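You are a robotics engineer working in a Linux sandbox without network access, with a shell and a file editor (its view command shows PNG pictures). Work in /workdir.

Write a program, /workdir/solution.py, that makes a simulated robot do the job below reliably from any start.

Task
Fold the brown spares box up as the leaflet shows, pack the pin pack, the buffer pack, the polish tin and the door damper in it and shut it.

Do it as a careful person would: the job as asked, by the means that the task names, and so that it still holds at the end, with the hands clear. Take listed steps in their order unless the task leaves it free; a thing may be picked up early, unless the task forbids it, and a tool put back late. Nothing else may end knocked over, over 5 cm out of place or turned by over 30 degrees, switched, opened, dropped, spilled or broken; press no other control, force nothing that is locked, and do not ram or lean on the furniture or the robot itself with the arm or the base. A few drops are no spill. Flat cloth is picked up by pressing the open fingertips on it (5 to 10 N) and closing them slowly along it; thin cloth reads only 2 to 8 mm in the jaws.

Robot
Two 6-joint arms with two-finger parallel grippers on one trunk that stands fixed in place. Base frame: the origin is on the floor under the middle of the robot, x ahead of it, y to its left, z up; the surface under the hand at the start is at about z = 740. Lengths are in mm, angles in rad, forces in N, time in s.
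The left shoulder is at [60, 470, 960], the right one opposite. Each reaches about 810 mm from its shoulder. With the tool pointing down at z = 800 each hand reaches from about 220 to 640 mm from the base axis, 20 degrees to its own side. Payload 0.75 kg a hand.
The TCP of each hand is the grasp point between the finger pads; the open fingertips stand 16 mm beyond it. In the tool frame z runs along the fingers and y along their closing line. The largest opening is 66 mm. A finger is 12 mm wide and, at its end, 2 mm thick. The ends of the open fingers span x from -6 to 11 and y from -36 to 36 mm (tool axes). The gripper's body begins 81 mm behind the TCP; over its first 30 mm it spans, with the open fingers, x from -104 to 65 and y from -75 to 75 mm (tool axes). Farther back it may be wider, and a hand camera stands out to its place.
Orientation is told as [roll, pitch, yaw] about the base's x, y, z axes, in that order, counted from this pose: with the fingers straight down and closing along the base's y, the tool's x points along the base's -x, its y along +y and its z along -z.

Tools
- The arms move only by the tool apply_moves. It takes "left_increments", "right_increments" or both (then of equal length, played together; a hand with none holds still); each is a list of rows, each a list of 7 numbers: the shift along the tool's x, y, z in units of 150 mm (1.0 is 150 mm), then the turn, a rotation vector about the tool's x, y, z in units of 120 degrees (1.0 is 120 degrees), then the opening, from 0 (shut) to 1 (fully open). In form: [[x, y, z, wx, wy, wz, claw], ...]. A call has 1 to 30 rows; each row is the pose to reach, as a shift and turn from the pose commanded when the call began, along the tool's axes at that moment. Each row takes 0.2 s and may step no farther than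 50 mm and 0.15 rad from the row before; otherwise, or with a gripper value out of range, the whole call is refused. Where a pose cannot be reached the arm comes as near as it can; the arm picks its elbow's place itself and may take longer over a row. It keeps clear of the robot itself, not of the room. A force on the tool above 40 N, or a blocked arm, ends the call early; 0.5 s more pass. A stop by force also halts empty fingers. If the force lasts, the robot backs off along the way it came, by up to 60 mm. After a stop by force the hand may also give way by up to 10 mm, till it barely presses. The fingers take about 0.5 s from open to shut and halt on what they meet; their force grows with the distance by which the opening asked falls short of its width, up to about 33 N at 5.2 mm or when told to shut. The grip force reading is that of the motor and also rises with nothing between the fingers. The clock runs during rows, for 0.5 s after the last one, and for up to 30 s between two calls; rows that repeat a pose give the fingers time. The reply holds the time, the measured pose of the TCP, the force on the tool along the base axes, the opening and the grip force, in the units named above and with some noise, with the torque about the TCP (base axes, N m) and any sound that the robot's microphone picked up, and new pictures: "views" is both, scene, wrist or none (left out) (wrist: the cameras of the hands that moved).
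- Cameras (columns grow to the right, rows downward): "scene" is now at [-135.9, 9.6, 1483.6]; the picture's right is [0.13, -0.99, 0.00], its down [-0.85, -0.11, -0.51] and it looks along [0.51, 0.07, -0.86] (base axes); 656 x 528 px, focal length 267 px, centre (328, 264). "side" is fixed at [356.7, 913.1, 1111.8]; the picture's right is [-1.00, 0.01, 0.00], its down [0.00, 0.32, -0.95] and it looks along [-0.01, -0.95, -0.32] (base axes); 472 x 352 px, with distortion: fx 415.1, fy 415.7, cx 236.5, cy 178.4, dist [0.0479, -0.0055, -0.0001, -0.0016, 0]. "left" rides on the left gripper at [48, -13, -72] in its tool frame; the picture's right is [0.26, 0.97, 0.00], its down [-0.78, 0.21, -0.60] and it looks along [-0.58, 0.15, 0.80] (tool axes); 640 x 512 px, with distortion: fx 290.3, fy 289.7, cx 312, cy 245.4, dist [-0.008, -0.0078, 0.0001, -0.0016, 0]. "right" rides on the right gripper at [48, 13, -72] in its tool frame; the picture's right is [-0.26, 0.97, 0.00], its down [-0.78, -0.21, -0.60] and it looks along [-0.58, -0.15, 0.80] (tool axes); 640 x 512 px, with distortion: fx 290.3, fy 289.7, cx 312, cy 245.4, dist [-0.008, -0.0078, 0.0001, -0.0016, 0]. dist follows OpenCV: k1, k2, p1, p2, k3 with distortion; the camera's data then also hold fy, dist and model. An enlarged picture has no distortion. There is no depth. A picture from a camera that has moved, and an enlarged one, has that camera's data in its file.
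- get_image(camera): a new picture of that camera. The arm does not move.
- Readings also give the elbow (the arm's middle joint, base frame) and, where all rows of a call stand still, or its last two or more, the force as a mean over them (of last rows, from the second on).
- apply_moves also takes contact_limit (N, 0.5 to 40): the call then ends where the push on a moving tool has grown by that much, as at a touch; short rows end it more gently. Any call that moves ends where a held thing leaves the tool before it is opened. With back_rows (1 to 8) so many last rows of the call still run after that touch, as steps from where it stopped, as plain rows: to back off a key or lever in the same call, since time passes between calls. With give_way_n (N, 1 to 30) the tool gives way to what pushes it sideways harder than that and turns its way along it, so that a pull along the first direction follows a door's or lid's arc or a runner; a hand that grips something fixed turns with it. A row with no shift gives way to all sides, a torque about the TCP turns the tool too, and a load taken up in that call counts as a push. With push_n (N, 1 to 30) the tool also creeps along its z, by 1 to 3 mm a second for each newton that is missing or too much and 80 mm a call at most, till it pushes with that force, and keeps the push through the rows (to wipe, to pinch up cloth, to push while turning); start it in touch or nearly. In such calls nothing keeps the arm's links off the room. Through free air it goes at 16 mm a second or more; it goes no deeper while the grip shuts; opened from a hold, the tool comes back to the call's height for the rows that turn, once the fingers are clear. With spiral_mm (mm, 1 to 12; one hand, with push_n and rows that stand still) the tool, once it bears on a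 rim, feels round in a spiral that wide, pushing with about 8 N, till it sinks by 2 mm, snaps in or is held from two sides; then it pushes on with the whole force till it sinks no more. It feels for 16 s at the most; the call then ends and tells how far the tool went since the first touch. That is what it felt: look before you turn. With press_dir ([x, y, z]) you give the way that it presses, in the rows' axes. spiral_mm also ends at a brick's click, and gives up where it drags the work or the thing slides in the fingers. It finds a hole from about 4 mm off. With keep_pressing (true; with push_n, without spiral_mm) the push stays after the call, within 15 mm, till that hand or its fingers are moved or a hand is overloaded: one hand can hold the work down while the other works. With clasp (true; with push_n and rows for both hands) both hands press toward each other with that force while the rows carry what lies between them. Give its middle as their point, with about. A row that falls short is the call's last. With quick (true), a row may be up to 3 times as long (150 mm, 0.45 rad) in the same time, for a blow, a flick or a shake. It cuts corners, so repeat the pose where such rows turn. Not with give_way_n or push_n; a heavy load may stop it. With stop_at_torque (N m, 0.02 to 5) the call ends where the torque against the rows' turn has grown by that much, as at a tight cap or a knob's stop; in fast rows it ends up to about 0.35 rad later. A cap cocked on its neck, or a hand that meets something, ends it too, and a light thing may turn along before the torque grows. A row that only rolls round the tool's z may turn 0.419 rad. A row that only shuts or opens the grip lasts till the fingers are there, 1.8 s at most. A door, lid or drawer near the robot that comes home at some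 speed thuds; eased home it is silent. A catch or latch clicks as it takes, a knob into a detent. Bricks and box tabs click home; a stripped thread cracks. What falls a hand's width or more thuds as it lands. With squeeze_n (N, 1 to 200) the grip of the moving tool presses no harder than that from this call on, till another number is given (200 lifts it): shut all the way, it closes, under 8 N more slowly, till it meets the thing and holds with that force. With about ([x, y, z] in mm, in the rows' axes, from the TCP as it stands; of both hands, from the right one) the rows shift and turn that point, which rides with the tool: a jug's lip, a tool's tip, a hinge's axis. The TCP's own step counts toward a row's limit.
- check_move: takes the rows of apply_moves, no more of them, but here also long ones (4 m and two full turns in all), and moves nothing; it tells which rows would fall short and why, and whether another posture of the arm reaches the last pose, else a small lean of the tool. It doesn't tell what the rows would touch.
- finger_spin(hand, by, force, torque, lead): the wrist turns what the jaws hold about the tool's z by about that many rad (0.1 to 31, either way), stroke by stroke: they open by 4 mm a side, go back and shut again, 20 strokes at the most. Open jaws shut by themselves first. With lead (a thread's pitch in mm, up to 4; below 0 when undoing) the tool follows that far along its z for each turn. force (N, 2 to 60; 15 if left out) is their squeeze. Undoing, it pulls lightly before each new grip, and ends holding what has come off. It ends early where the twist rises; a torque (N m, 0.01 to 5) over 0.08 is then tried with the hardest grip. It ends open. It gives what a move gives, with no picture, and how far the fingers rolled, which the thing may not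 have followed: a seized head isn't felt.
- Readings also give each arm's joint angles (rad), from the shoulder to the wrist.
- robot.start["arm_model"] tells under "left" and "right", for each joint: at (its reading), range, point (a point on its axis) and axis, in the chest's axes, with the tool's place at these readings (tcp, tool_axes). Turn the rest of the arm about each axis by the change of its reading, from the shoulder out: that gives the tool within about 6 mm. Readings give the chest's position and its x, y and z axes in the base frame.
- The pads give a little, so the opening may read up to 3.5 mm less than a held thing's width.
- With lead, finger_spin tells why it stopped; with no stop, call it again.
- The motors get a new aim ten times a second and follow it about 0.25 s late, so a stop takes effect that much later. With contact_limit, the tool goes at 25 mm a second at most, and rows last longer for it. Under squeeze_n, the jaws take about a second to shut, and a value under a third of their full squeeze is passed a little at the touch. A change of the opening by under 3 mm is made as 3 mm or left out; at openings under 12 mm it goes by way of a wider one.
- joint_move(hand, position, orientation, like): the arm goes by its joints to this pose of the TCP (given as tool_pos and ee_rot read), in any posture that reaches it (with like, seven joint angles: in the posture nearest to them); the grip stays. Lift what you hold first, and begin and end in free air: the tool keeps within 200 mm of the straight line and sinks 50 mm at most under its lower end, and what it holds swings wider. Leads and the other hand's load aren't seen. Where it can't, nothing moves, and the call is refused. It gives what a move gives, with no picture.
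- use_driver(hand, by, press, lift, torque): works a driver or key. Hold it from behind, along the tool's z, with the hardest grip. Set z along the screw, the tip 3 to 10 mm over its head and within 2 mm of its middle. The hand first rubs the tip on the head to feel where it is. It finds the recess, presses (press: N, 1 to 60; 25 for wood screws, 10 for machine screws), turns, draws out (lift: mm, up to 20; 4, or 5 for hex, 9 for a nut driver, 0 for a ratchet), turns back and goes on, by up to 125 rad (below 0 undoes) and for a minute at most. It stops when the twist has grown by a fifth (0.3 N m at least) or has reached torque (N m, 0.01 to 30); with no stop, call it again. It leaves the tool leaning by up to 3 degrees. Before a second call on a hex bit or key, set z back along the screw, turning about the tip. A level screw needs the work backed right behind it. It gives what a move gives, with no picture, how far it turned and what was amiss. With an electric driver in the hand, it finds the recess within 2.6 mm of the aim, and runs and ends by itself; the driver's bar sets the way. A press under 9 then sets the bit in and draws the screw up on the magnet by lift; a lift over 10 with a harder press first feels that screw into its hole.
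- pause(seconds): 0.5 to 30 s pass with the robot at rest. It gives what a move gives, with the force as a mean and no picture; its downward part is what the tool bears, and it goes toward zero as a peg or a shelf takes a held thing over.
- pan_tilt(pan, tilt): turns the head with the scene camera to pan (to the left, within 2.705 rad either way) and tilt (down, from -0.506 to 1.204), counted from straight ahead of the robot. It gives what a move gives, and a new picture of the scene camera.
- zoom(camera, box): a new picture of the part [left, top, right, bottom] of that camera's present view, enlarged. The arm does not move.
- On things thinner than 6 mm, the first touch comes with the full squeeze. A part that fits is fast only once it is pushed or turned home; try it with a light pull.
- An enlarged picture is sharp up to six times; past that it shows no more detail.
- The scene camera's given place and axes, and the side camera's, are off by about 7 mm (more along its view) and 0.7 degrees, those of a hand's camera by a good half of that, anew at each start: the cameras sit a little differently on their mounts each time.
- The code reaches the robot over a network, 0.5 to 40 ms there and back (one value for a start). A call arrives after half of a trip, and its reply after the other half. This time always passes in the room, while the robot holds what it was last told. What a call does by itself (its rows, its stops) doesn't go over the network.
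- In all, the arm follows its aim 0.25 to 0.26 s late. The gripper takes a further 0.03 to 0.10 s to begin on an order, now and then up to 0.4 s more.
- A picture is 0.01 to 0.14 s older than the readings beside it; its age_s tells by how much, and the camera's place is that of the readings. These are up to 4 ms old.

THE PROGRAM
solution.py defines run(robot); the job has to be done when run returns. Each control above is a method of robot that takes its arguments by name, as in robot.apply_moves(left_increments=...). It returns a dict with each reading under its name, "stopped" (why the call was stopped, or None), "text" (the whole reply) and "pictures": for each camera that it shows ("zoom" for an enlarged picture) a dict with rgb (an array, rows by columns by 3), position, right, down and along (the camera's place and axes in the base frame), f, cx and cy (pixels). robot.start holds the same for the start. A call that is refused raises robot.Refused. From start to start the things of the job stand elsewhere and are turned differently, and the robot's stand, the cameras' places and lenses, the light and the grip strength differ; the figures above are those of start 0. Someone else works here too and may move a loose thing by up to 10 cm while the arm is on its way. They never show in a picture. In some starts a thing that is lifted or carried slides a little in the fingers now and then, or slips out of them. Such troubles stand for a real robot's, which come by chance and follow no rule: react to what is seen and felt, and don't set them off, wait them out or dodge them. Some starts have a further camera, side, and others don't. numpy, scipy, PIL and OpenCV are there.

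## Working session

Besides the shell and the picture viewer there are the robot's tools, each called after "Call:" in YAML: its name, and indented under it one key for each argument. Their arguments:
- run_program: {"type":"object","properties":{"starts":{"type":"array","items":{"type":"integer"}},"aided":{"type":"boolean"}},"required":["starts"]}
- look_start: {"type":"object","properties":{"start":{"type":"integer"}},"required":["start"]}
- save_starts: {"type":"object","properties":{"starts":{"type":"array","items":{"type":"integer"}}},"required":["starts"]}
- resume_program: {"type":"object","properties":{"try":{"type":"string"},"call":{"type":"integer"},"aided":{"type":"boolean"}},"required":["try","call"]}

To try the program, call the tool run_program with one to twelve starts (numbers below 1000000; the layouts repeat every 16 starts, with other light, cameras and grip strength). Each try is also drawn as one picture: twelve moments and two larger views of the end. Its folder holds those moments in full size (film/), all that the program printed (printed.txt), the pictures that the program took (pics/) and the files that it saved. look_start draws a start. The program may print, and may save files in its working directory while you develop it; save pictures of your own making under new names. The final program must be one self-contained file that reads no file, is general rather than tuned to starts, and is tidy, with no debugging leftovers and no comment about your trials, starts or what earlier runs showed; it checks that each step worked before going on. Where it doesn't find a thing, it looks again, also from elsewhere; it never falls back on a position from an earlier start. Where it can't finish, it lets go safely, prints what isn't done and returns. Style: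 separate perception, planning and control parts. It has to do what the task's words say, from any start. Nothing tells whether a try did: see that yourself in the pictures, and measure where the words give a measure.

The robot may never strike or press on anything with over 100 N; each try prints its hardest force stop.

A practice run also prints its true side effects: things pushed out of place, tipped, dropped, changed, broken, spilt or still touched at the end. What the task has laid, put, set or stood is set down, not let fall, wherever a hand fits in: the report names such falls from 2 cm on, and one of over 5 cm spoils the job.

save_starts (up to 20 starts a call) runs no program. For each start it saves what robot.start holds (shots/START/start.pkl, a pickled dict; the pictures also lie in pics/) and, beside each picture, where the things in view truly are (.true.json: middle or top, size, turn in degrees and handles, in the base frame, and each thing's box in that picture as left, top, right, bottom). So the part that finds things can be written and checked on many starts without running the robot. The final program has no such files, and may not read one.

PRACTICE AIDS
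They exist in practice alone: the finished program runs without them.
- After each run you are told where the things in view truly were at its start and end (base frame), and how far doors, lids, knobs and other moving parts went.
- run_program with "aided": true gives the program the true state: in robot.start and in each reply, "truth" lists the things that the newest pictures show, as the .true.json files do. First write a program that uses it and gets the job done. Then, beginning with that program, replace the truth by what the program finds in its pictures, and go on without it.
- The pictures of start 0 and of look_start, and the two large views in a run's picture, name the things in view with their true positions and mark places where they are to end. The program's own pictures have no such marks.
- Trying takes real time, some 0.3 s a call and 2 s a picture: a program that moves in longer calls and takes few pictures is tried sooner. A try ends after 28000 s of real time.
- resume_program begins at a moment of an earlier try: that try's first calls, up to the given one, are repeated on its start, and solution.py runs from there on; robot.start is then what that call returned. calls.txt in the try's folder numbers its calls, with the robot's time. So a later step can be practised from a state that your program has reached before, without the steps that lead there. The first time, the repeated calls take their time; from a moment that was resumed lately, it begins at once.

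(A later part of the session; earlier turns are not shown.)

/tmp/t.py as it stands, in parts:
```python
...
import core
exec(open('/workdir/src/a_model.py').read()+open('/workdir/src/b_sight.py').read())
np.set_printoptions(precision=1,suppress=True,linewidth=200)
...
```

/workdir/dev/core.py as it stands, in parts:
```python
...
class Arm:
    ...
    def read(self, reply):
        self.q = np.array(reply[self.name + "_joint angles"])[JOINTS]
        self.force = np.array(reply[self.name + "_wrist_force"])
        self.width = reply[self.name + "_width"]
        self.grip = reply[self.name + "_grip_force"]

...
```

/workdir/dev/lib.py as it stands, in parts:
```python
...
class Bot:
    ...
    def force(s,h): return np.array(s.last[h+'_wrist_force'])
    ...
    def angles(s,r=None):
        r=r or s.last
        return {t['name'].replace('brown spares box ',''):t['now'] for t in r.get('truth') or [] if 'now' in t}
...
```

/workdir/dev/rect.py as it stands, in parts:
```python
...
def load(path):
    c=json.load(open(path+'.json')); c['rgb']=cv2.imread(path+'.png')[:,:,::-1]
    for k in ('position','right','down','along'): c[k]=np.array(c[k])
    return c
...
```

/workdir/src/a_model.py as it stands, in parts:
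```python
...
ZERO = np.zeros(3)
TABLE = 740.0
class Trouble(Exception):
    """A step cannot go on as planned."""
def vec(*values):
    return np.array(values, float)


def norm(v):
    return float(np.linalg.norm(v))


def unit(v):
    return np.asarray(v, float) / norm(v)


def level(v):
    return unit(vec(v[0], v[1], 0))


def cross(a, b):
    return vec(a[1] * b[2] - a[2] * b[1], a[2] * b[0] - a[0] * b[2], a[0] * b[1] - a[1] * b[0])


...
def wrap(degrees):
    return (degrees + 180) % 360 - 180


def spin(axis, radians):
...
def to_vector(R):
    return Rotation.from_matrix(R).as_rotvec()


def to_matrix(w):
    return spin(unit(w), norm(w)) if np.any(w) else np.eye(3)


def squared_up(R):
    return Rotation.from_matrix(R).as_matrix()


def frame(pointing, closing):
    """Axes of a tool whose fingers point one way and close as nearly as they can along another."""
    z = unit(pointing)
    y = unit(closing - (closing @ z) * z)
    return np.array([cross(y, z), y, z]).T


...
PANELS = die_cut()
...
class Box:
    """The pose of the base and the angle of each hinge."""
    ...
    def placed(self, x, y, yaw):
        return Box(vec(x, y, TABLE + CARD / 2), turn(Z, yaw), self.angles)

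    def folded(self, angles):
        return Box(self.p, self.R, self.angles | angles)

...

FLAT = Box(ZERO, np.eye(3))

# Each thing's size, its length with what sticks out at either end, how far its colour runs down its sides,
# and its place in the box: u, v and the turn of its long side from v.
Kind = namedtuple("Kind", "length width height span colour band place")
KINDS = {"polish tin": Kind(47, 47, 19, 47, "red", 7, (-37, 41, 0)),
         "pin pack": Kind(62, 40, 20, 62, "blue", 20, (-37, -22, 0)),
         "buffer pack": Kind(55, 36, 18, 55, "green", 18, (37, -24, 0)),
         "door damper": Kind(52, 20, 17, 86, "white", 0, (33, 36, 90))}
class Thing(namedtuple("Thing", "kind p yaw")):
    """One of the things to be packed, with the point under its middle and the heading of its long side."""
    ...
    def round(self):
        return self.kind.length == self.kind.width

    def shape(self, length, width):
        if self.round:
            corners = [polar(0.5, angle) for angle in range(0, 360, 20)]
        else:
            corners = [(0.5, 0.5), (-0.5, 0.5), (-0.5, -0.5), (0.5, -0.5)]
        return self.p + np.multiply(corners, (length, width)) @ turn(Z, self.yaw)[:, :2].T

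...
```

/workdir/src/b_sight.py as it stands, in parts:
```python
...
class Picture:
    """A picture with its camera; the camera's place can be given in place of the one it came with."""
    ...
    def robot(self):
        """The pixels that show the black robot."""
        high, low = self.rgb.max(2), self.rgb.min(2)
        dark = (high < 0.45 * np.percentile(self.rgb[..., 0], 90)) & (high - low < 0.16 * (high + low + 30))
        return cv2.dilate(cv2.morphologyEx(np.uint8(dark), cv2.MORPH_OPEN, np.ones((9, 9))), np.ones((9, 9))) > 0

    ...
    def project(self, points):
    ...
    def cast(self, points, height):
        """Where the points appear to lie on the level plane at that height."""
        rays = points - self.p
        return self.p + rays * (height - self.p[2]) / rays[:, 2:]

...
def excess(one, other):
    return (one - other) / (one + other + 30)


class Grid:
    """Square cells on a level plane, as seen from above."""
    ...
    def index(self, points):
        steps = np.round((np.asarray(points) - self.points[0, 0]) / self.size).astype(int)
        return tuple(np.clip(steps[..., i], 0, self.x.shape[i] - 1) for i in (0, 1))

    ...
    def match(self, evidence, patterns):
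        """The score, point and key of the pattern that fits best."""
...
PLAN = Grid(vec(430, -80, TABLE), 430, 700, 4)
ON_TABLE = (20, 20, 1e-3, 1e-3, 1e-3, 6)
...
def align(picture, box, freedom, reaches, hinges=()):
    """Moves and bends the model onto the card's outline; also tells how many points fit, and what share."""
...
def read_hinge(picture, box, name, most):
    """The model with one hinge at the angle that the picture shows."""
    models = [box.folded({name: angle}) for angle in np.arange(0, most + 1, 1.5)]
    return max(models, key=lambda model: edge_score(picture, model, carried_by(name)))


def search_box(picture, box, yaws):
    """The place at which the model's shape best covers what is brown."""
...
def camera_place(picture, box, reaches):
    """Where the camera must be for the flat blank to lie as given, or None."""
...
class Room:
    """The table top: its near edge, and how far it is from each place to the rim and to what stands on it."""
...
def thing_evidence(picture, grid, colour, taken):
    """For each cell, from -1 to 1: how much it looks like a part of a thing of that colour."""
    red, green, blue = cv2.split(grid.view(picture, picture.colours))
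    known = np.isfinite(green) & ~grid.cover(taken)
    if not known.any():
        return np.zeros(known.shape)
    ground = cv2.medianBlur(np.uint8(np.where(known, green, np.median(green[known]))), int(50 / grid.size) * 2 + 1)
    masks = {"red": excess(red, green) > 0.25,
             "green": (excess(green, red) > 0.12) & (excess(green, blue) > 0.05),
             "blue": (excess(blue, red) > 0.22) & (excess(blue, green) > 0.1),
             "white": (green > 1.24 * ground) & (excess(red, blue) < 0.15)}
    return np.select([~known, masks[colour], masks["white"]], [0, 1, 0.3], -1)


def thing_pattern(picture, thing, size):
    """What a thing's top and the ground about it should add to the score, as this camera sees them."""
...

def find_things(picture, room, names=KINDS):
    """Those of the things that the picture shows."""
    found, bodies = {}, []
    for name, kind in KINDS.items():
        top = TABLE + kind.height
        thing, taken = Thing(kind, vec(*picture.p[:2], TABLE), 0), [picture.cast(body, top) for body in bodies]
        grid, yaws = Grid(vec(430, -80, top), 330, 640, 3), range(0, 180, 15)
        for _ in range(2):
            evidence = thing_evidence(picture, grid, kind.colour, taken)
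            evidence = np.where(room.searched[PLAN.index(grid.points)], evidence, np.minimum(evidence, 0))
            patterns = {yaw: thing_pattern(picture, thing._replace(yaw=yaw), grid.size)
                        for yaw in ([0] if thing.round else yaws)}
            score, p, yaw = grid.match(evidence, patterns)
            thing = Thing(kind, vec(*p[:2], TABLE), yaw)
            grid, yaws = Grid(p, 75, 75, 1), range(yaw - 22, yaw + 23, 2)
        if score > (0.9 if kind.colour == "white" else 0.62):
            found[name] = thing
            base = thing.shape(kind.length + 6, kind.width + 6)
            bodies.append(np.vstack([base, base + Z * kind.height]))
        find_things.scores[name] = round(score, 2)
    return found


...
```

View /tmp/m.png

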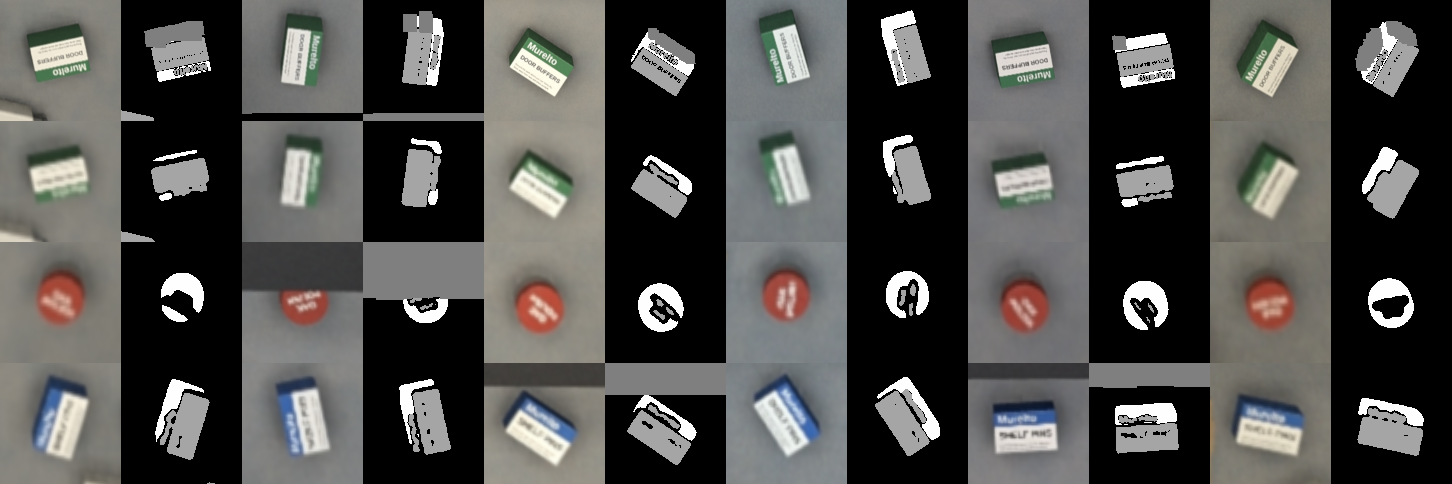

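```bash
cd /workdir; python3 - <<'E'
s=open('src/b_sight.py').read()
s=s.replace('''        dark = (high < 0.45 * np.percentile(self.rgb[..., 0], 90)) & (high - low < 0.16 * (high + low + 30))
''','''        dark = (high < 0.45 * np.percentile(self.rgb[..., 0], 90)) & (excess(high, low) < 0.16)
        dark &= excess(self.rgb[..., 1], self.rgb[..., 0]) < 0.07
''')
s=s.replace('''    masks = {"red": excess(red, green) > 0.25,
             "green": (excess(green, red) > 0.12) & (excess(green, blue) > 0.05),
             "blue": (excess(blue, red) > 0.22) & (excess(blue, green) > 0.1),''','''    masks = {"red": excess(red, green) > 0.22,
             "green": (excess(green, red) > 0.08) & (excess(green, blue) > 0.02),
             "blue": (excess(blue, red) > 0.2) & (excess(blue, green) > 0.08),''')
s=s.replace('''    return np.select([~known, masks[colour], masks["white"]], [0, 1, 0.3], -1)
''','''    evidence = np.select([masks[colour], masks["white"]], [1, 0.6], -1)
    return ndimage.grey_closing(evidence, size=int(4 / grid.size) * 2 + 1) * known
''')
s=s.replace("if score > (0.9 if kind.colour == \"white\" else 0.62):","if score > 0.8:").replace("def find_things(picture, room, names=KINDS):","def find_things(picture, room):")
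open('src/b_sight.py','w').write(s)
E
cat >> /tmp/t.py <<'E'
for s in (8,12,1):
    d=pickle.load(open(f'/workdir/runs/045_start{s}/data.pkl','rb')); l,r,place,p,yaw=pickle.load(open(f'/workdir/runs/045_start{s}/cal.pkl','rb'))
    T=Picture(d['table'],place); box=FLAT.placed(*p[:2],yaw); room=Room(T,box); ref=find_things(Picture(d['items'],place),room)
    for n,q,pic,*_ in d['views'][:16:2]:
        P=Picture(pic); P.p,P.R=camera_place(P,box,(45,32,22,14,9,6,4,3,3)); f=find_things(P,room)
        print(s,n[0],[(n[:3],int(norm(t.p-ref[n].p)) if n in ref else t.p) for n,t in f.items()],list(find_things.scores.values()))
E
python3 /tmp/t.py | sed 's/np.float64(\([-0-9.]*\))/\1/g'
```

```text
8 edge 290.0 depth [858, 858, 858, 858, 770, 782, 790, 802, 858] [ 0.4 -1.8] 1.0
    [(1, 0, 2), (-1, -1, -1), (-4, -10, -1)] [0.68, 1.03, 0.93, 1.4] 0.2s
    [(-2, -1, 0), (0, -1, 2), (0, -1, 1), (-5, -11, -1)] [1.43, 1.2, 1.2, 1.38] 0.2s
12 edge 222.0 depth [858, 858, 858, 858, 538, 562, 582, 606, 766] [-1.  -2.7] 1.0
    [(3, -2, 1), (3, -3, 1), (9, 2, 0)] [0.71, 1.07, 1.08, 1.34] 0.2s
    [(3, -1, 0), (2, -2, -1), (2, -3, 1), (9, 3, 0)] [0.89, 1.21, 1.19, 1.35] 0.2s
14 edge 242.0 depth [858, 858, 858, 562, 586, 610, 634, 742, 858] [-1.2 -3.5] 1.0
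    [(2, -3, 0), (5, -1, -2), (5, -1, 1), (7, -9, 0)] [1.31, 0.98, 1.0, 1.42] 0.2s
    [(2, -3, 0), (4, -2, 0), (2, -2, -1), (6, -8, 0)] [1.45, 1.15, 1.19, 1.41] 0.2s
3 edge 238.0 depth [858, 858, 858, 710, 714, 718, 722, 750, 858] [ 1.1 -0.5] -1.0
    [(-1, -1, 0), (1, -1, -2), (2, -2, 1), (-5, 7, -1)] [1.14, 1.14, 1.12, 1.44] 0.2s
    [(0, -1, 0), (0, -1, -2), (1, -3, -1), (-6, 7, -1)] [1.43, 1.22, 1.21, 1.42] 0.2s
1 edge 238.0 depth [858, 858, 858, 858, 674, 654, 634, 618, 738] [-1.5 -1.2] 0.0
    [(-3, -1, 0), (0, 0, 1), (-2, 0, 3), (0, 6, 0)] [1.32, 1.16, 1.03, 1.32] 0.2s
    [(-2, 0, 0), (-1, 0, 1), (-2, 0, 1), (0, 6, 0)] [1.46, 1.22, 1.21, 1.36] 0.2s
11 edge 234.0 depth [858, 858, 614, 626, 638, 650, 750, 858, 858] [-1.1  1.1] 2.0
    [(-1, -1, 0), (3, -1, -2), (3, -1, 1), (-4, 5, 0)] [0.95, 1.0, 1.07, 1.42] 0.2s
    [(-1, -1, 0), (1, -1, -1), (1, -1, 1), (-5, 6, 0)] [1.25, 1.2, 1.24, 1.4] 0.2s
8 l [] [0.15, 0.1, 0.08, 0.21]
8 l [('doo', 358)] [0.77, 0.11, 0.13, 1.08]
8 l [('pol', 1), ('pin', 1), ('buf', 1), ('doo', 358)] [0.99, 1.21, 1.24, 0.91]
8 l [('pin', 2), ('doo', 2)] [0.55, 1.25, 0.66, 1.3]
8 r [('doo', 622)] [0.34, 0.3, 0.36, 1.08]
8 r [('pin', 0), ('doo', 1)] [0.52, 1.08, 0.37, 1.39]
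8 r [('pol', 1), ('doo', 1)] [1.3, 0.4, 0.19, 1.37]
8 r [('pol', 4), ('pin', 1), ('buf', 1), ('doo', 296)] [1.25, 1.16, 1.03, 1.04]
12 l [] [0.28, 0.23, 0.23, 0.25]
12 l [('doo', 377)] [0.32, 0.16, 0.31, 1.18]
12 l [('pin', 0), ('buf', 1), ('doo', 555)] [0.69, 1.22, 1.22, 1.16]
12 l [('buf', 2), ('doo', 514)] [0.54, 0.19, 1.24, 1.17]
12 r [('doo', 288)] [0.35, 0.18, 0.2, 1.0]
12 r [('pin', 1), ('doo', 2)] [0.51, 1.14, 0.18, 1.43]
12 r [('pin', 2), ('buf', 0), ('doo', 2)] [0.5, 1.08, 0.95, 1.4]
12 r [('pol', 4), ('doo', 3)] [0.81, 0.5, 0.71, 1.41]
1 l [('doo', 299)] [0.63, 0.53, 0.59, 1.05]
1 l [('doo', 650)] [0.32, 0.43, 0.15, 1.14]
1 l [('buf', 5), ('doo', 597)] [0.57, 0.23, 1.12, 1.14]
1 l [('pol', 2), ('pin', 1), ('buf', 2)] [1.4, 1.07, 1.09, 0.15]
1 r [('doo', 453)] [0.34, 0.16, 0.2, 1.22]
1 r [('pol', 2), ('buf', 2), ('doo', 439)] [0.96, 0.17, 1.17, 1.18]
1 r [('buf', 2), ('doo', 417)] [0.65, 0.18, 1.13, 0.94]
1 r [('pin', 2), ('doo', 2)] [0.6, 1.1, 0.5, 1.38]
```

```bash
cd /workdir; python3 - <<'E'
s=open('src/b_sight.py').read()
s=s.replace('excess(red, green) > 0.22','excess(red, green) > 0.18').replace("size=int(4 / grid.size) * 2 + 1","size=int(6 / grid.size) * 2 + 1")
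s=s[:s.index("def find_things(")]+'''def find_things(picture, room):
    """Those of the things that the picture shows, each with the score of its match."""
    found, bodies = {}, []
    for name, kind in KINDS.items():
        top = TABLE + kind.height
        thing, taken = Thing(kind, vec(*picture.p[:2], TABLE), 0), [picture.cast(body, top) for body in bodies]
        grid, yaws = Grid(vec(430, -80, top), 330, 640, 3), range(0, 180, 15)
        for _ in range(2):
            evidence = thing_evidence(picture, grid, kind.colour, taken)
            evidence = np.where(room.searched[PLAN.index(grid.points)], evidence, np.minimum(evidence, 0))
            patterns = {yaw: thing_pattern(picture, thing._replace(yaw=yaw), grid.size)
                        for yaw in ([0] if thing.round else yaws)}
            score, p, yaw = grid.match(evidence, patterns)
            thing = Thing(kind, vec(*p[:2], TABLE), yaw)
            grid, yaws = Grid(p, 75, 75, 1), range(yaw - 22, yaw + 23, 2)
        if score > (1.25 if kind.colour == "white" else 0.8):
            found[name] = thing
            base = thing.shape(kind.length + 6, kind.width + 6)
            bodies.append(np.vstack([base, base + Z * kind.height]))
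    return found


class Sight:
    """Takes pictures with the head's camera and those of the hands, and follows the box in them."""

    TABLE_CORNERS = [vec(x, y, TABLE) for x in (150, 700) for y in (-560, 480)]

    def __init__(self, hands):
        self.hands, self.robot = hands, hands.robot
        self.overview = self.place = None

    def turn_head(self, pan, tilt):
        self.overview = Picture(self.hands.take(self.robot.pan_tilt(pan=pan, tilt=tilt))["pictures"]["scene"])
        self.place = None

    def zoom(self, points):
        pixels, size = self.overview.project(points), vec(*self.overview.rgb.shape[1::-1])
        half = size / 2 * np.clip(np.max(np.ptp(pixels, axis=0) / size), 1 / 6, 1)
        middle = np.clip((pixels.min(0) + pixels.max(0)) / 2, half, size - half)
        reply = self.robot.zoom(camera="scene", box=np.r_[middle - half, middle + half].astype(int).tolist())
        return Picture(self.hands.take(reply)["pictures"]["zoom"], self.place)

    def table(self):
        return self.zoom(self.TABLE_CORNERS)

    def close_up(self, box, names=PANELS, margin=25):
        corners = np.vstack([box.corners(name) for name in names])
        return self.zoom(np.vstack([corners + margin * (X + Y), corners - margin * (X + Y)]))

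    def from_hand(self, arm):
        picture = Picture(self.hands.take(self.robot.get_image(camera=arm.name))["pictures"][arm.name])
        picture.p, picture.R = arm.camera(picture, arm.q, arm.errors)
        return picture

    def search(self, box):
        picture = self.table()
        box = search_box(picture, box, range(0, 360, 4))
        return align(picture, box, ON_TABLE, (12, 8, 5, 4, 3))[0]

    def follow(self, box, changed=None):
        """The box as it is now; changed gives the hinges that may have moved, with their greatest angles."""
        for _ in range(3):
            picture = self.close_up(box.folded({name: 0 for name in changed or ()}))
            seen = align(picture, box, ON_TABLE, (24, 16, 10, 6, 4, 3))[0]
            for name, most in (changed or {}).items():
                seen = read_hinge(picture, seen, name, most)
            bent = [name for name, angle in seen.angles.items() if angle > 4 and name not in LOCKED]
            seen, fitting, share = align(picture, seen, ON_TABLE, (8, 5, 4, 3), bent)
            if fitting > 60 and share > 0.55:
                return seen
            box = self.search(box)
        raise Trouble("the box is not to be seen")

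    def confirm(self, box):
        """Makes sure that the box has not been moved while the hands were on their way."""
        seen, fitting, share = align(self.close_up(box), box, ON_TABLE, (12, 8, 5, 3))
        if share < 0.4 or (fitting > 40 and norm(seen.p - box.p) + 2 * abs(wrap(seen.yaw - box.yaw)) > 8):
            raise Trouble("the box has moved")
'''
s=s.replace("Those of the things that the picture shows, each with the score of its match.","Those of the things that the picture shows.")
open('src/b_sight.py','w').write(s)
a=open('src/a_model.py').read()
a=a.replace('''FLAT = Box(ZERO, np.eye(3))
''','''FLAT = Box(ZERO, np.eye(3))
# The hinges that are fixed once the tabs are in their slots.
LOCKED = {"front wall": 90, "wall top": 85, "inner wall": 95, "near front ear": 90, "far front ear": 90}
''')
open('src/a_model.py','w').write(a)
E
cat > src/c_control.py <<'E'


# ---------------------------------------------------------------- control

OPEN = 66.0
TIP = vec(2, 0, 16)
DOWN = np.diag([-1.0, 1.0, -1.0])
JOINTS = [0, 1, 3, 4, 5, 6]
STIFFNESS = vec(160, 185, 310, 70, 150, 15)
REACH = 582.0

# The point between the fingertips, the tool's axes, the opening and the push; None leaves one as it is.
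Aim = namedtuple("Aim", "p R w F", defaults=(None,) * 4)


class Chain:
    """Kinematics of one arm, up to the point between the fingertips."""

    def __init__(self, model, chest):
        self.home = np.array(model["at"])[JOINTS]
        self.limits = np.array(model["range"])[JOINTS].T
        self.points = np.array(model["point"])[JOINTS] + chest
        self.axes = np.array([unit(axis) for axis in np.array(model["axis"])[JOINTS]])
        self.tool = squared_up(np.array(model["tool_axes"]).T)
        self.tip = np.array(model["tcp"]) + chest + self.tool @ TIP

    def links(self, q):
        R, t = np.eye(3), ZERO
        points, axes = [], []
        for point, axis, angle in zip(self.points, self.axes, q - self.home):
            points.append(R @ point + t)
            axes.append(R @ axis)
            Q = spin(axis, angle)
            R, t = R @ Q, t + R @ (point - Q @ point)
        return R @ self.tip + t, R @ self.tool, np.array(points), np.array(axes)

    def pose(self, q):
        return self.links(q)[:2]

    def jacobian(self, q):
        p, R, points, axes = self.links(q)
        return p, R, np.vstack([np.cross(axes, p - points).T, axes.T])

    def solve(self, p, R, seed):
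        q, weight = np.array(seed, float), vec(1, 1, 1, 200, 200, 200)
        for _ in range(60):
            at, Q, J = self.jacobian(q)
            error = np.r_[p - at, to_vector(R @ Q.T)] * weight
            if np.abs(error).max() < 0.02:
                break
            J = J * weight[:, None]
            step = np.linalg.solve(J.T @ J + 4 * np.eye(6), J.T @ error)
            q += step * min(1, 0.4 / np.abs(step).max())
        return q, np.abs(error).max()

    def slack(self, q):
        """By how much the command must lead each joint to move it down and up its scale."""
        p, R, P, axes = self.links(q)
        masses = [((P[1] + P[2]) / 2, 0.8), ((P[2] + P[3]) / 2, 0.4), ((P[3] + P[4]) / 2, 0.25),
                  (P[5], 0.1), (p + R @ vec(-17, 0, -126), 0.6)]
        load = [sum(axes[j] @ cross(c - P[j], -Z) * m * 0.00981 for c, m in masses[j - 1:]) for j in (1, 2)]
        return vec(-3, -9 - 5.7 * load[0], -3 - 3.3 * load[1], -2, -6, -5) / 1000, vec(3, -3, 0, 4, 5, 4) / 1000


class Arm:
    """One arm: its readings, the errors of its joints and camera, and what it was last told."""

    def __init__(self, start, name):
        self.name, self.side = name, 1 if name == "left" else -1
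        chest = vec(*start["chest position"])
        self.shoulder = chest + vec(60, 470 * self.side, 0)
        self.chain = Chain(start["arm_model"][name], chest)
        self.errors = np.zeros(12)
        self.read(start)
        self.sent, self.claw = self.q, min(OPEN, self.width)
        self.rebase()

    @property
    def offset(self):
        return self.errors[:6]

    def read(self, reply):
        self.q = np.array(reply[self.name + "_joint angles"])[JOINTS]
        self.force = np.array(reply[self.name + "_wrist_force"])
        self.width = reply[self.name + "_width"]

    def pose(self):
        return self.chain.pose(self.q + self.offset)

    def camera(self, picture, q, errors):
        """The true place of the hand's camera, given the one that the readings tell."""
        (p0, R0), (p1, R1) = self.chain.pose(q), self.chain.pose(q + errors[:6])
        return p1 + R1 @ (R0.T @ (picture.p - p0) + errors[6:9]), R1 @ R0.T @ picture.R @ to_matrix(errors[9:])

    def rebase(self):
        self.aim = Aim(*self.pose(), self.claw, ZERO)

    def to_wrist(self, p, R):
        return p - R @ (TIP + 200 * Z) - self.shoulder

    def stretch(self, p, R):
        return norm(self.to_wrist(p, R))

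    def within_reach(self, p, R, reach=596):
        """The point itself, or else the nearest at its height that the arm reaches."""
        wrist = self.to_wrist(p, R)
        return p - level(wrist) * max(0, norm(wrist[:2]) - np.sqrt(max(reach ** 2 - wrist[2] ** 2, 0)))

    def joints(self, p, R, seed):
        q, miss = self.chain.solve(p, R, seed + self.offset)
        if miss > 1:
            raise Trouble(f"a pose is out of the {self.name} arm's reach")
        return q - self.offset

    def posture(self, p, R):
        """The joint angles for a pose, with the elbow up and the forearm not turned over."""
        options = []
        for roll in (0, 2, -2):
            q, miss = self.chain.solve(p, R, vec(-0.7 * self.side, 0.33, 1.72, 0, 0.89, roll))
            q[5] = (q[5] + np.pi) % (2 * np.pi) - np.pi
            options.append((miss + abs(q[3]) + 10 * (q[2] < 0), q - self.offset))
        return min(options, key=lambda option: option[0])[1]

    def strain(self, q, F):
        """How far the commands must lie beyond the joints to push with the force F."""
        return self.chain.jacobian(q + self.offset)[2][:3].T @ F / 1000 / STIFFNESS

    def plan(self, aims, step, swing):
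        """Joint commands and openings that lead through the aims in spite of friction."""
        last, rows = self.aim, []
        q = self.joints(last.p, last.R, self.q)
        reached = q if last.F.any() else self.q
        base = self.sent - self.strain(q, last.F)
        for aim in aims:
            aim = Aim(*[old if new is None else new for old, new in zip(last, aim)])
            w = to_vector(last.R.T @ aim.R)
            n = int(np.ceil(max(norm(aim.p - last.p) / step, norm(w) / swing, norm(aim.F - last.F) / 5, 0.01)))
            for f in np.arange(1, n + 1) / n:
                q = self.joints(last.p + f * (aim.p - last.p), last.R @ to_matrix(f * w), q)
                change = q - reached
                moves = np.abs(change) > vec(1, 1, 1.5, 3, 3, 4) / 1000
                low, high = self.chain.slack(q)
                new = np.where(moves, q + np.where(change > 0, high, low), base)
                strain = self.strain(q, last.F + f * (aim.F - last.F))
                if moves[1] and abs(new[1] - base[1] - change[1]) > 0.015:
                    # The shoulder turns back: its slack is taken up in a row of its own.
                    base[1] = new[1] - change[1]
                    rows.append((base + strain, rows[-1][1] if rows else last.w))
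                base, reached = new, np.where(moves, q, reached)
                rows.append((base + strain, last.w + f * (aim.w - last.w)))
            last = aim
        self.aim = last
        return rows

    def route(self, p, R, w=None, floor=lambda p: 0):
        """Aims along a line that keeps above the floor, with the wrist turning the way its joints allow."""
        first, last = self.joints(self.aim.p, self.aim.R, self.q), self.posture(p, R)
        n = int(max(np.abs(last - first).max() / 0.13, norm(p - self.aim.p) / 38)) + 1
        aims = []
        for f in np.arange(1, n) / n:
            at, Q = self.aim.p + f * (p - self.aim.p), self.chain.pose(first + f * (last - first) + self.offset)[1]
            at[2] = max(at[2], floor(at))
            aims.append(Aim(self.within_reach(at, Q), Q))
        return aims + [Aim(p, R, w)]


class Hands:
    """Moves both arms, keeping count of the poses that they were told."""

    def __init__(self, robot):
        self.robot = robot
        self.left, self.right = self.both = [Arm(robot.start, name) for name in ("left", "right")]
        self.adrift = True
        self.clicks = 0

    def take(self, reply):
        for arm in self.both:
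            if arm.name + "_joint angles" in reply:
                arm.read(reply)
        self.clicks += sum(line.count("click") for line in reply["text"].splitlines() if "heard" in line)
        return reply

    def wait(self, seconds):
        self.take(self.robot.pause(seconds=seconds))

    def resync(self):
        """Tells each arm its aim outright, so that the count of what it was told is true again."""
        for arm in self.both:
            q = arm.posture(arm.aim.p, arm.aim.R)
            p, R = arm.chain.pose(q)
            self.take(self.robot.joint_move(hand=arm.name, position=(p - R @ TIP).tolist(),
                                            orientation=Rotation.from_matrix(R @ DOWN).as_euler("xyz").tolist(),
                                            like=np.insert(q, 2, 0).tolist()))
            arm.sent = q
        self.adrift = False

    @staticmethod
    def divided(arm, script):
        """The commands within the joints' limits, in steps that the robot accepts."""
        rows, q0, w0 = [], arm.sent, arm.claw
        for q, w in script:
            q = np.clip(q, arm.chain.limits[0] + 0.03, arm.chain.limits[1] - 0.03)
            (p0, R0), (p1, R1) = arm.chain.pose(q0), arm.chain.pose(q)
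            n = int(np.ceil(max(norm(p1 - p0) / 43, norm(to_vector(R0.T @ R1)) / 0.14, 0.01)))
            rows += [(q0 + (q - q0) * i / n, w0 + (w - w0) * i / n) for i in range(1, n + 1)]
            q0, w0 = q, w
        return rows

    @staticmethod
    def increments(arm, rows):
        p0, R0 = arm.chain.pose(arm.sent)
        poses = [(*arm.chain.pose(q), w) for q, w in rows]
        return [np.r_[R0.T @ (p - R @ TIP - p0 + R0 @ TIP) / 150, to_vector(R0.T @ R) / np.radians(120),
                      np.clip(w / OPEN, 0, 1)].tolist() for p, R, w in poses]

    def play(self, scripts, rest=0, **options):
        """Sends joint commands as rows, followed by so many rows at rest."""
        scripts = {arm: self.divided(arm, script) for arm, script in scripts.items()}
        count = max(map(len, scripts.values())) + rest
        for first in range(0, count, 30):
            parts = {arm: [rows[min(i, len(rows) - 1)] for i in range(first, min(first + 30, count))]
                     for arm, rows in scripts.items()}
            call = {arm.name + "_increments": self.increments(arm, rows) for arm, rows in parts.items()}
            reply = self.take(self.robot.apply_moves(**call, **options))
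            for arm, rows in parts.items():
                arm.sent, arm.claw = rows[-1]
            if reply["stopped"] or "short by" in reply["text"]:
                self.adrift = True
                for arm in self.both:
                    arm.sent = arm.q
                    arm.rebase()
                raise Trouble(reply["stopped"] or "a hand fell short of its aim")

    def move(self, paths, step=20, swing=0.1, **options):
        self.play({arm: arm.plan(aims, step, swing) for arm, aims in paths.items()}, **options)

    def settle(self, *arms, within=1.0):
        """Takes out what error friction has left."""
        for _ in range(4):
            scripts = {}
            for arm in arms:
                if norm(arm.pose()[0] - arm.aim.p) > within:
                    error = arm.joints(arm.aim.p, arm.aim.R, arm.q) - arm.q
                    low, high = arm.chain.slack(arm.q)
                    lead = np.where(error > 0, np.maximum(high, arm.sent - arm.q), np.minimum(low, arm.sent - arm.q))
                    moves = np.abs(error) > vec(1, 1, 1.5, 3, 3, 6) / 1000
                    scripts[arm] = [(np.where(moves, arm.q + lead + error, arm.sent), arm.claw)]
            if scripts:
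                self.play(scripts)

    def bear(self, arm, force, tries=4):
        """Makes a fingertip that rests on something press straight down with this force."""
        for _ in range(tries):
            error = arm.force - force * Z
            if abs(error[2]) < 3 and norm(error[:2]) < 6:
                break
            error *= (0.6, 0.6, 0.9)
            self.play({arm: [(arm.sent + arm.strain(arm.q, error * min(1, 12 / norm(error))), arm.claw)]}, rest=2)
        arm.aim = arm.aim._replace(p=arm.pose()[0], F=-force * Z)

    def relax(self, *arms):
        pushing = [arm for arm in arms if arm.aim.F.any()]
        if pushing:
            self.move({arm: [Aim(F=ZERO)] for arm in pushing})
        for arm in arms:
            arm.rebase()

    def rise(self, *arms, height=TABLE + 115):
        self.relax(*arms)
        paths = {arm: [Aim(arm.within_reach(vec(*arm.aim.p[:2], height), arm.aim.R))]
                 for arm in arms if arm.aim.p[2] < height - 10}
        if paths:
            self.move(paths)
E
python3 - <<'E'
import pickle,numpy as np,sys
sys.path.insert(0,'/workdir/dev'); import core
st=pickle.load(open('/workdir/shots/11/start.pkl','rb')); print([k for k in st if 'chest' in k],st['chest position'])
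for n in ('left','right'):
    a=core.Arm(st,n); print(n,a.posture(np.array([400,a.shoulder[1]*.3,800]),core.frame(-core.Z,core.Y)).round(2), a.chain.axes[0], a.chain.limits[0])
E
```

```text
['chest position', 'chest axes'] [0.2, -0.1, 960.0]
left [0.77 0.6  1.52 0.   1.02 0.76] [ 0.  0. -1.] [-3.05433  3.05433]
right [0.77 0.6  1.52 0.   1.02 0.76] [0. 0. 1.] [-3.05433  3.05433]
```

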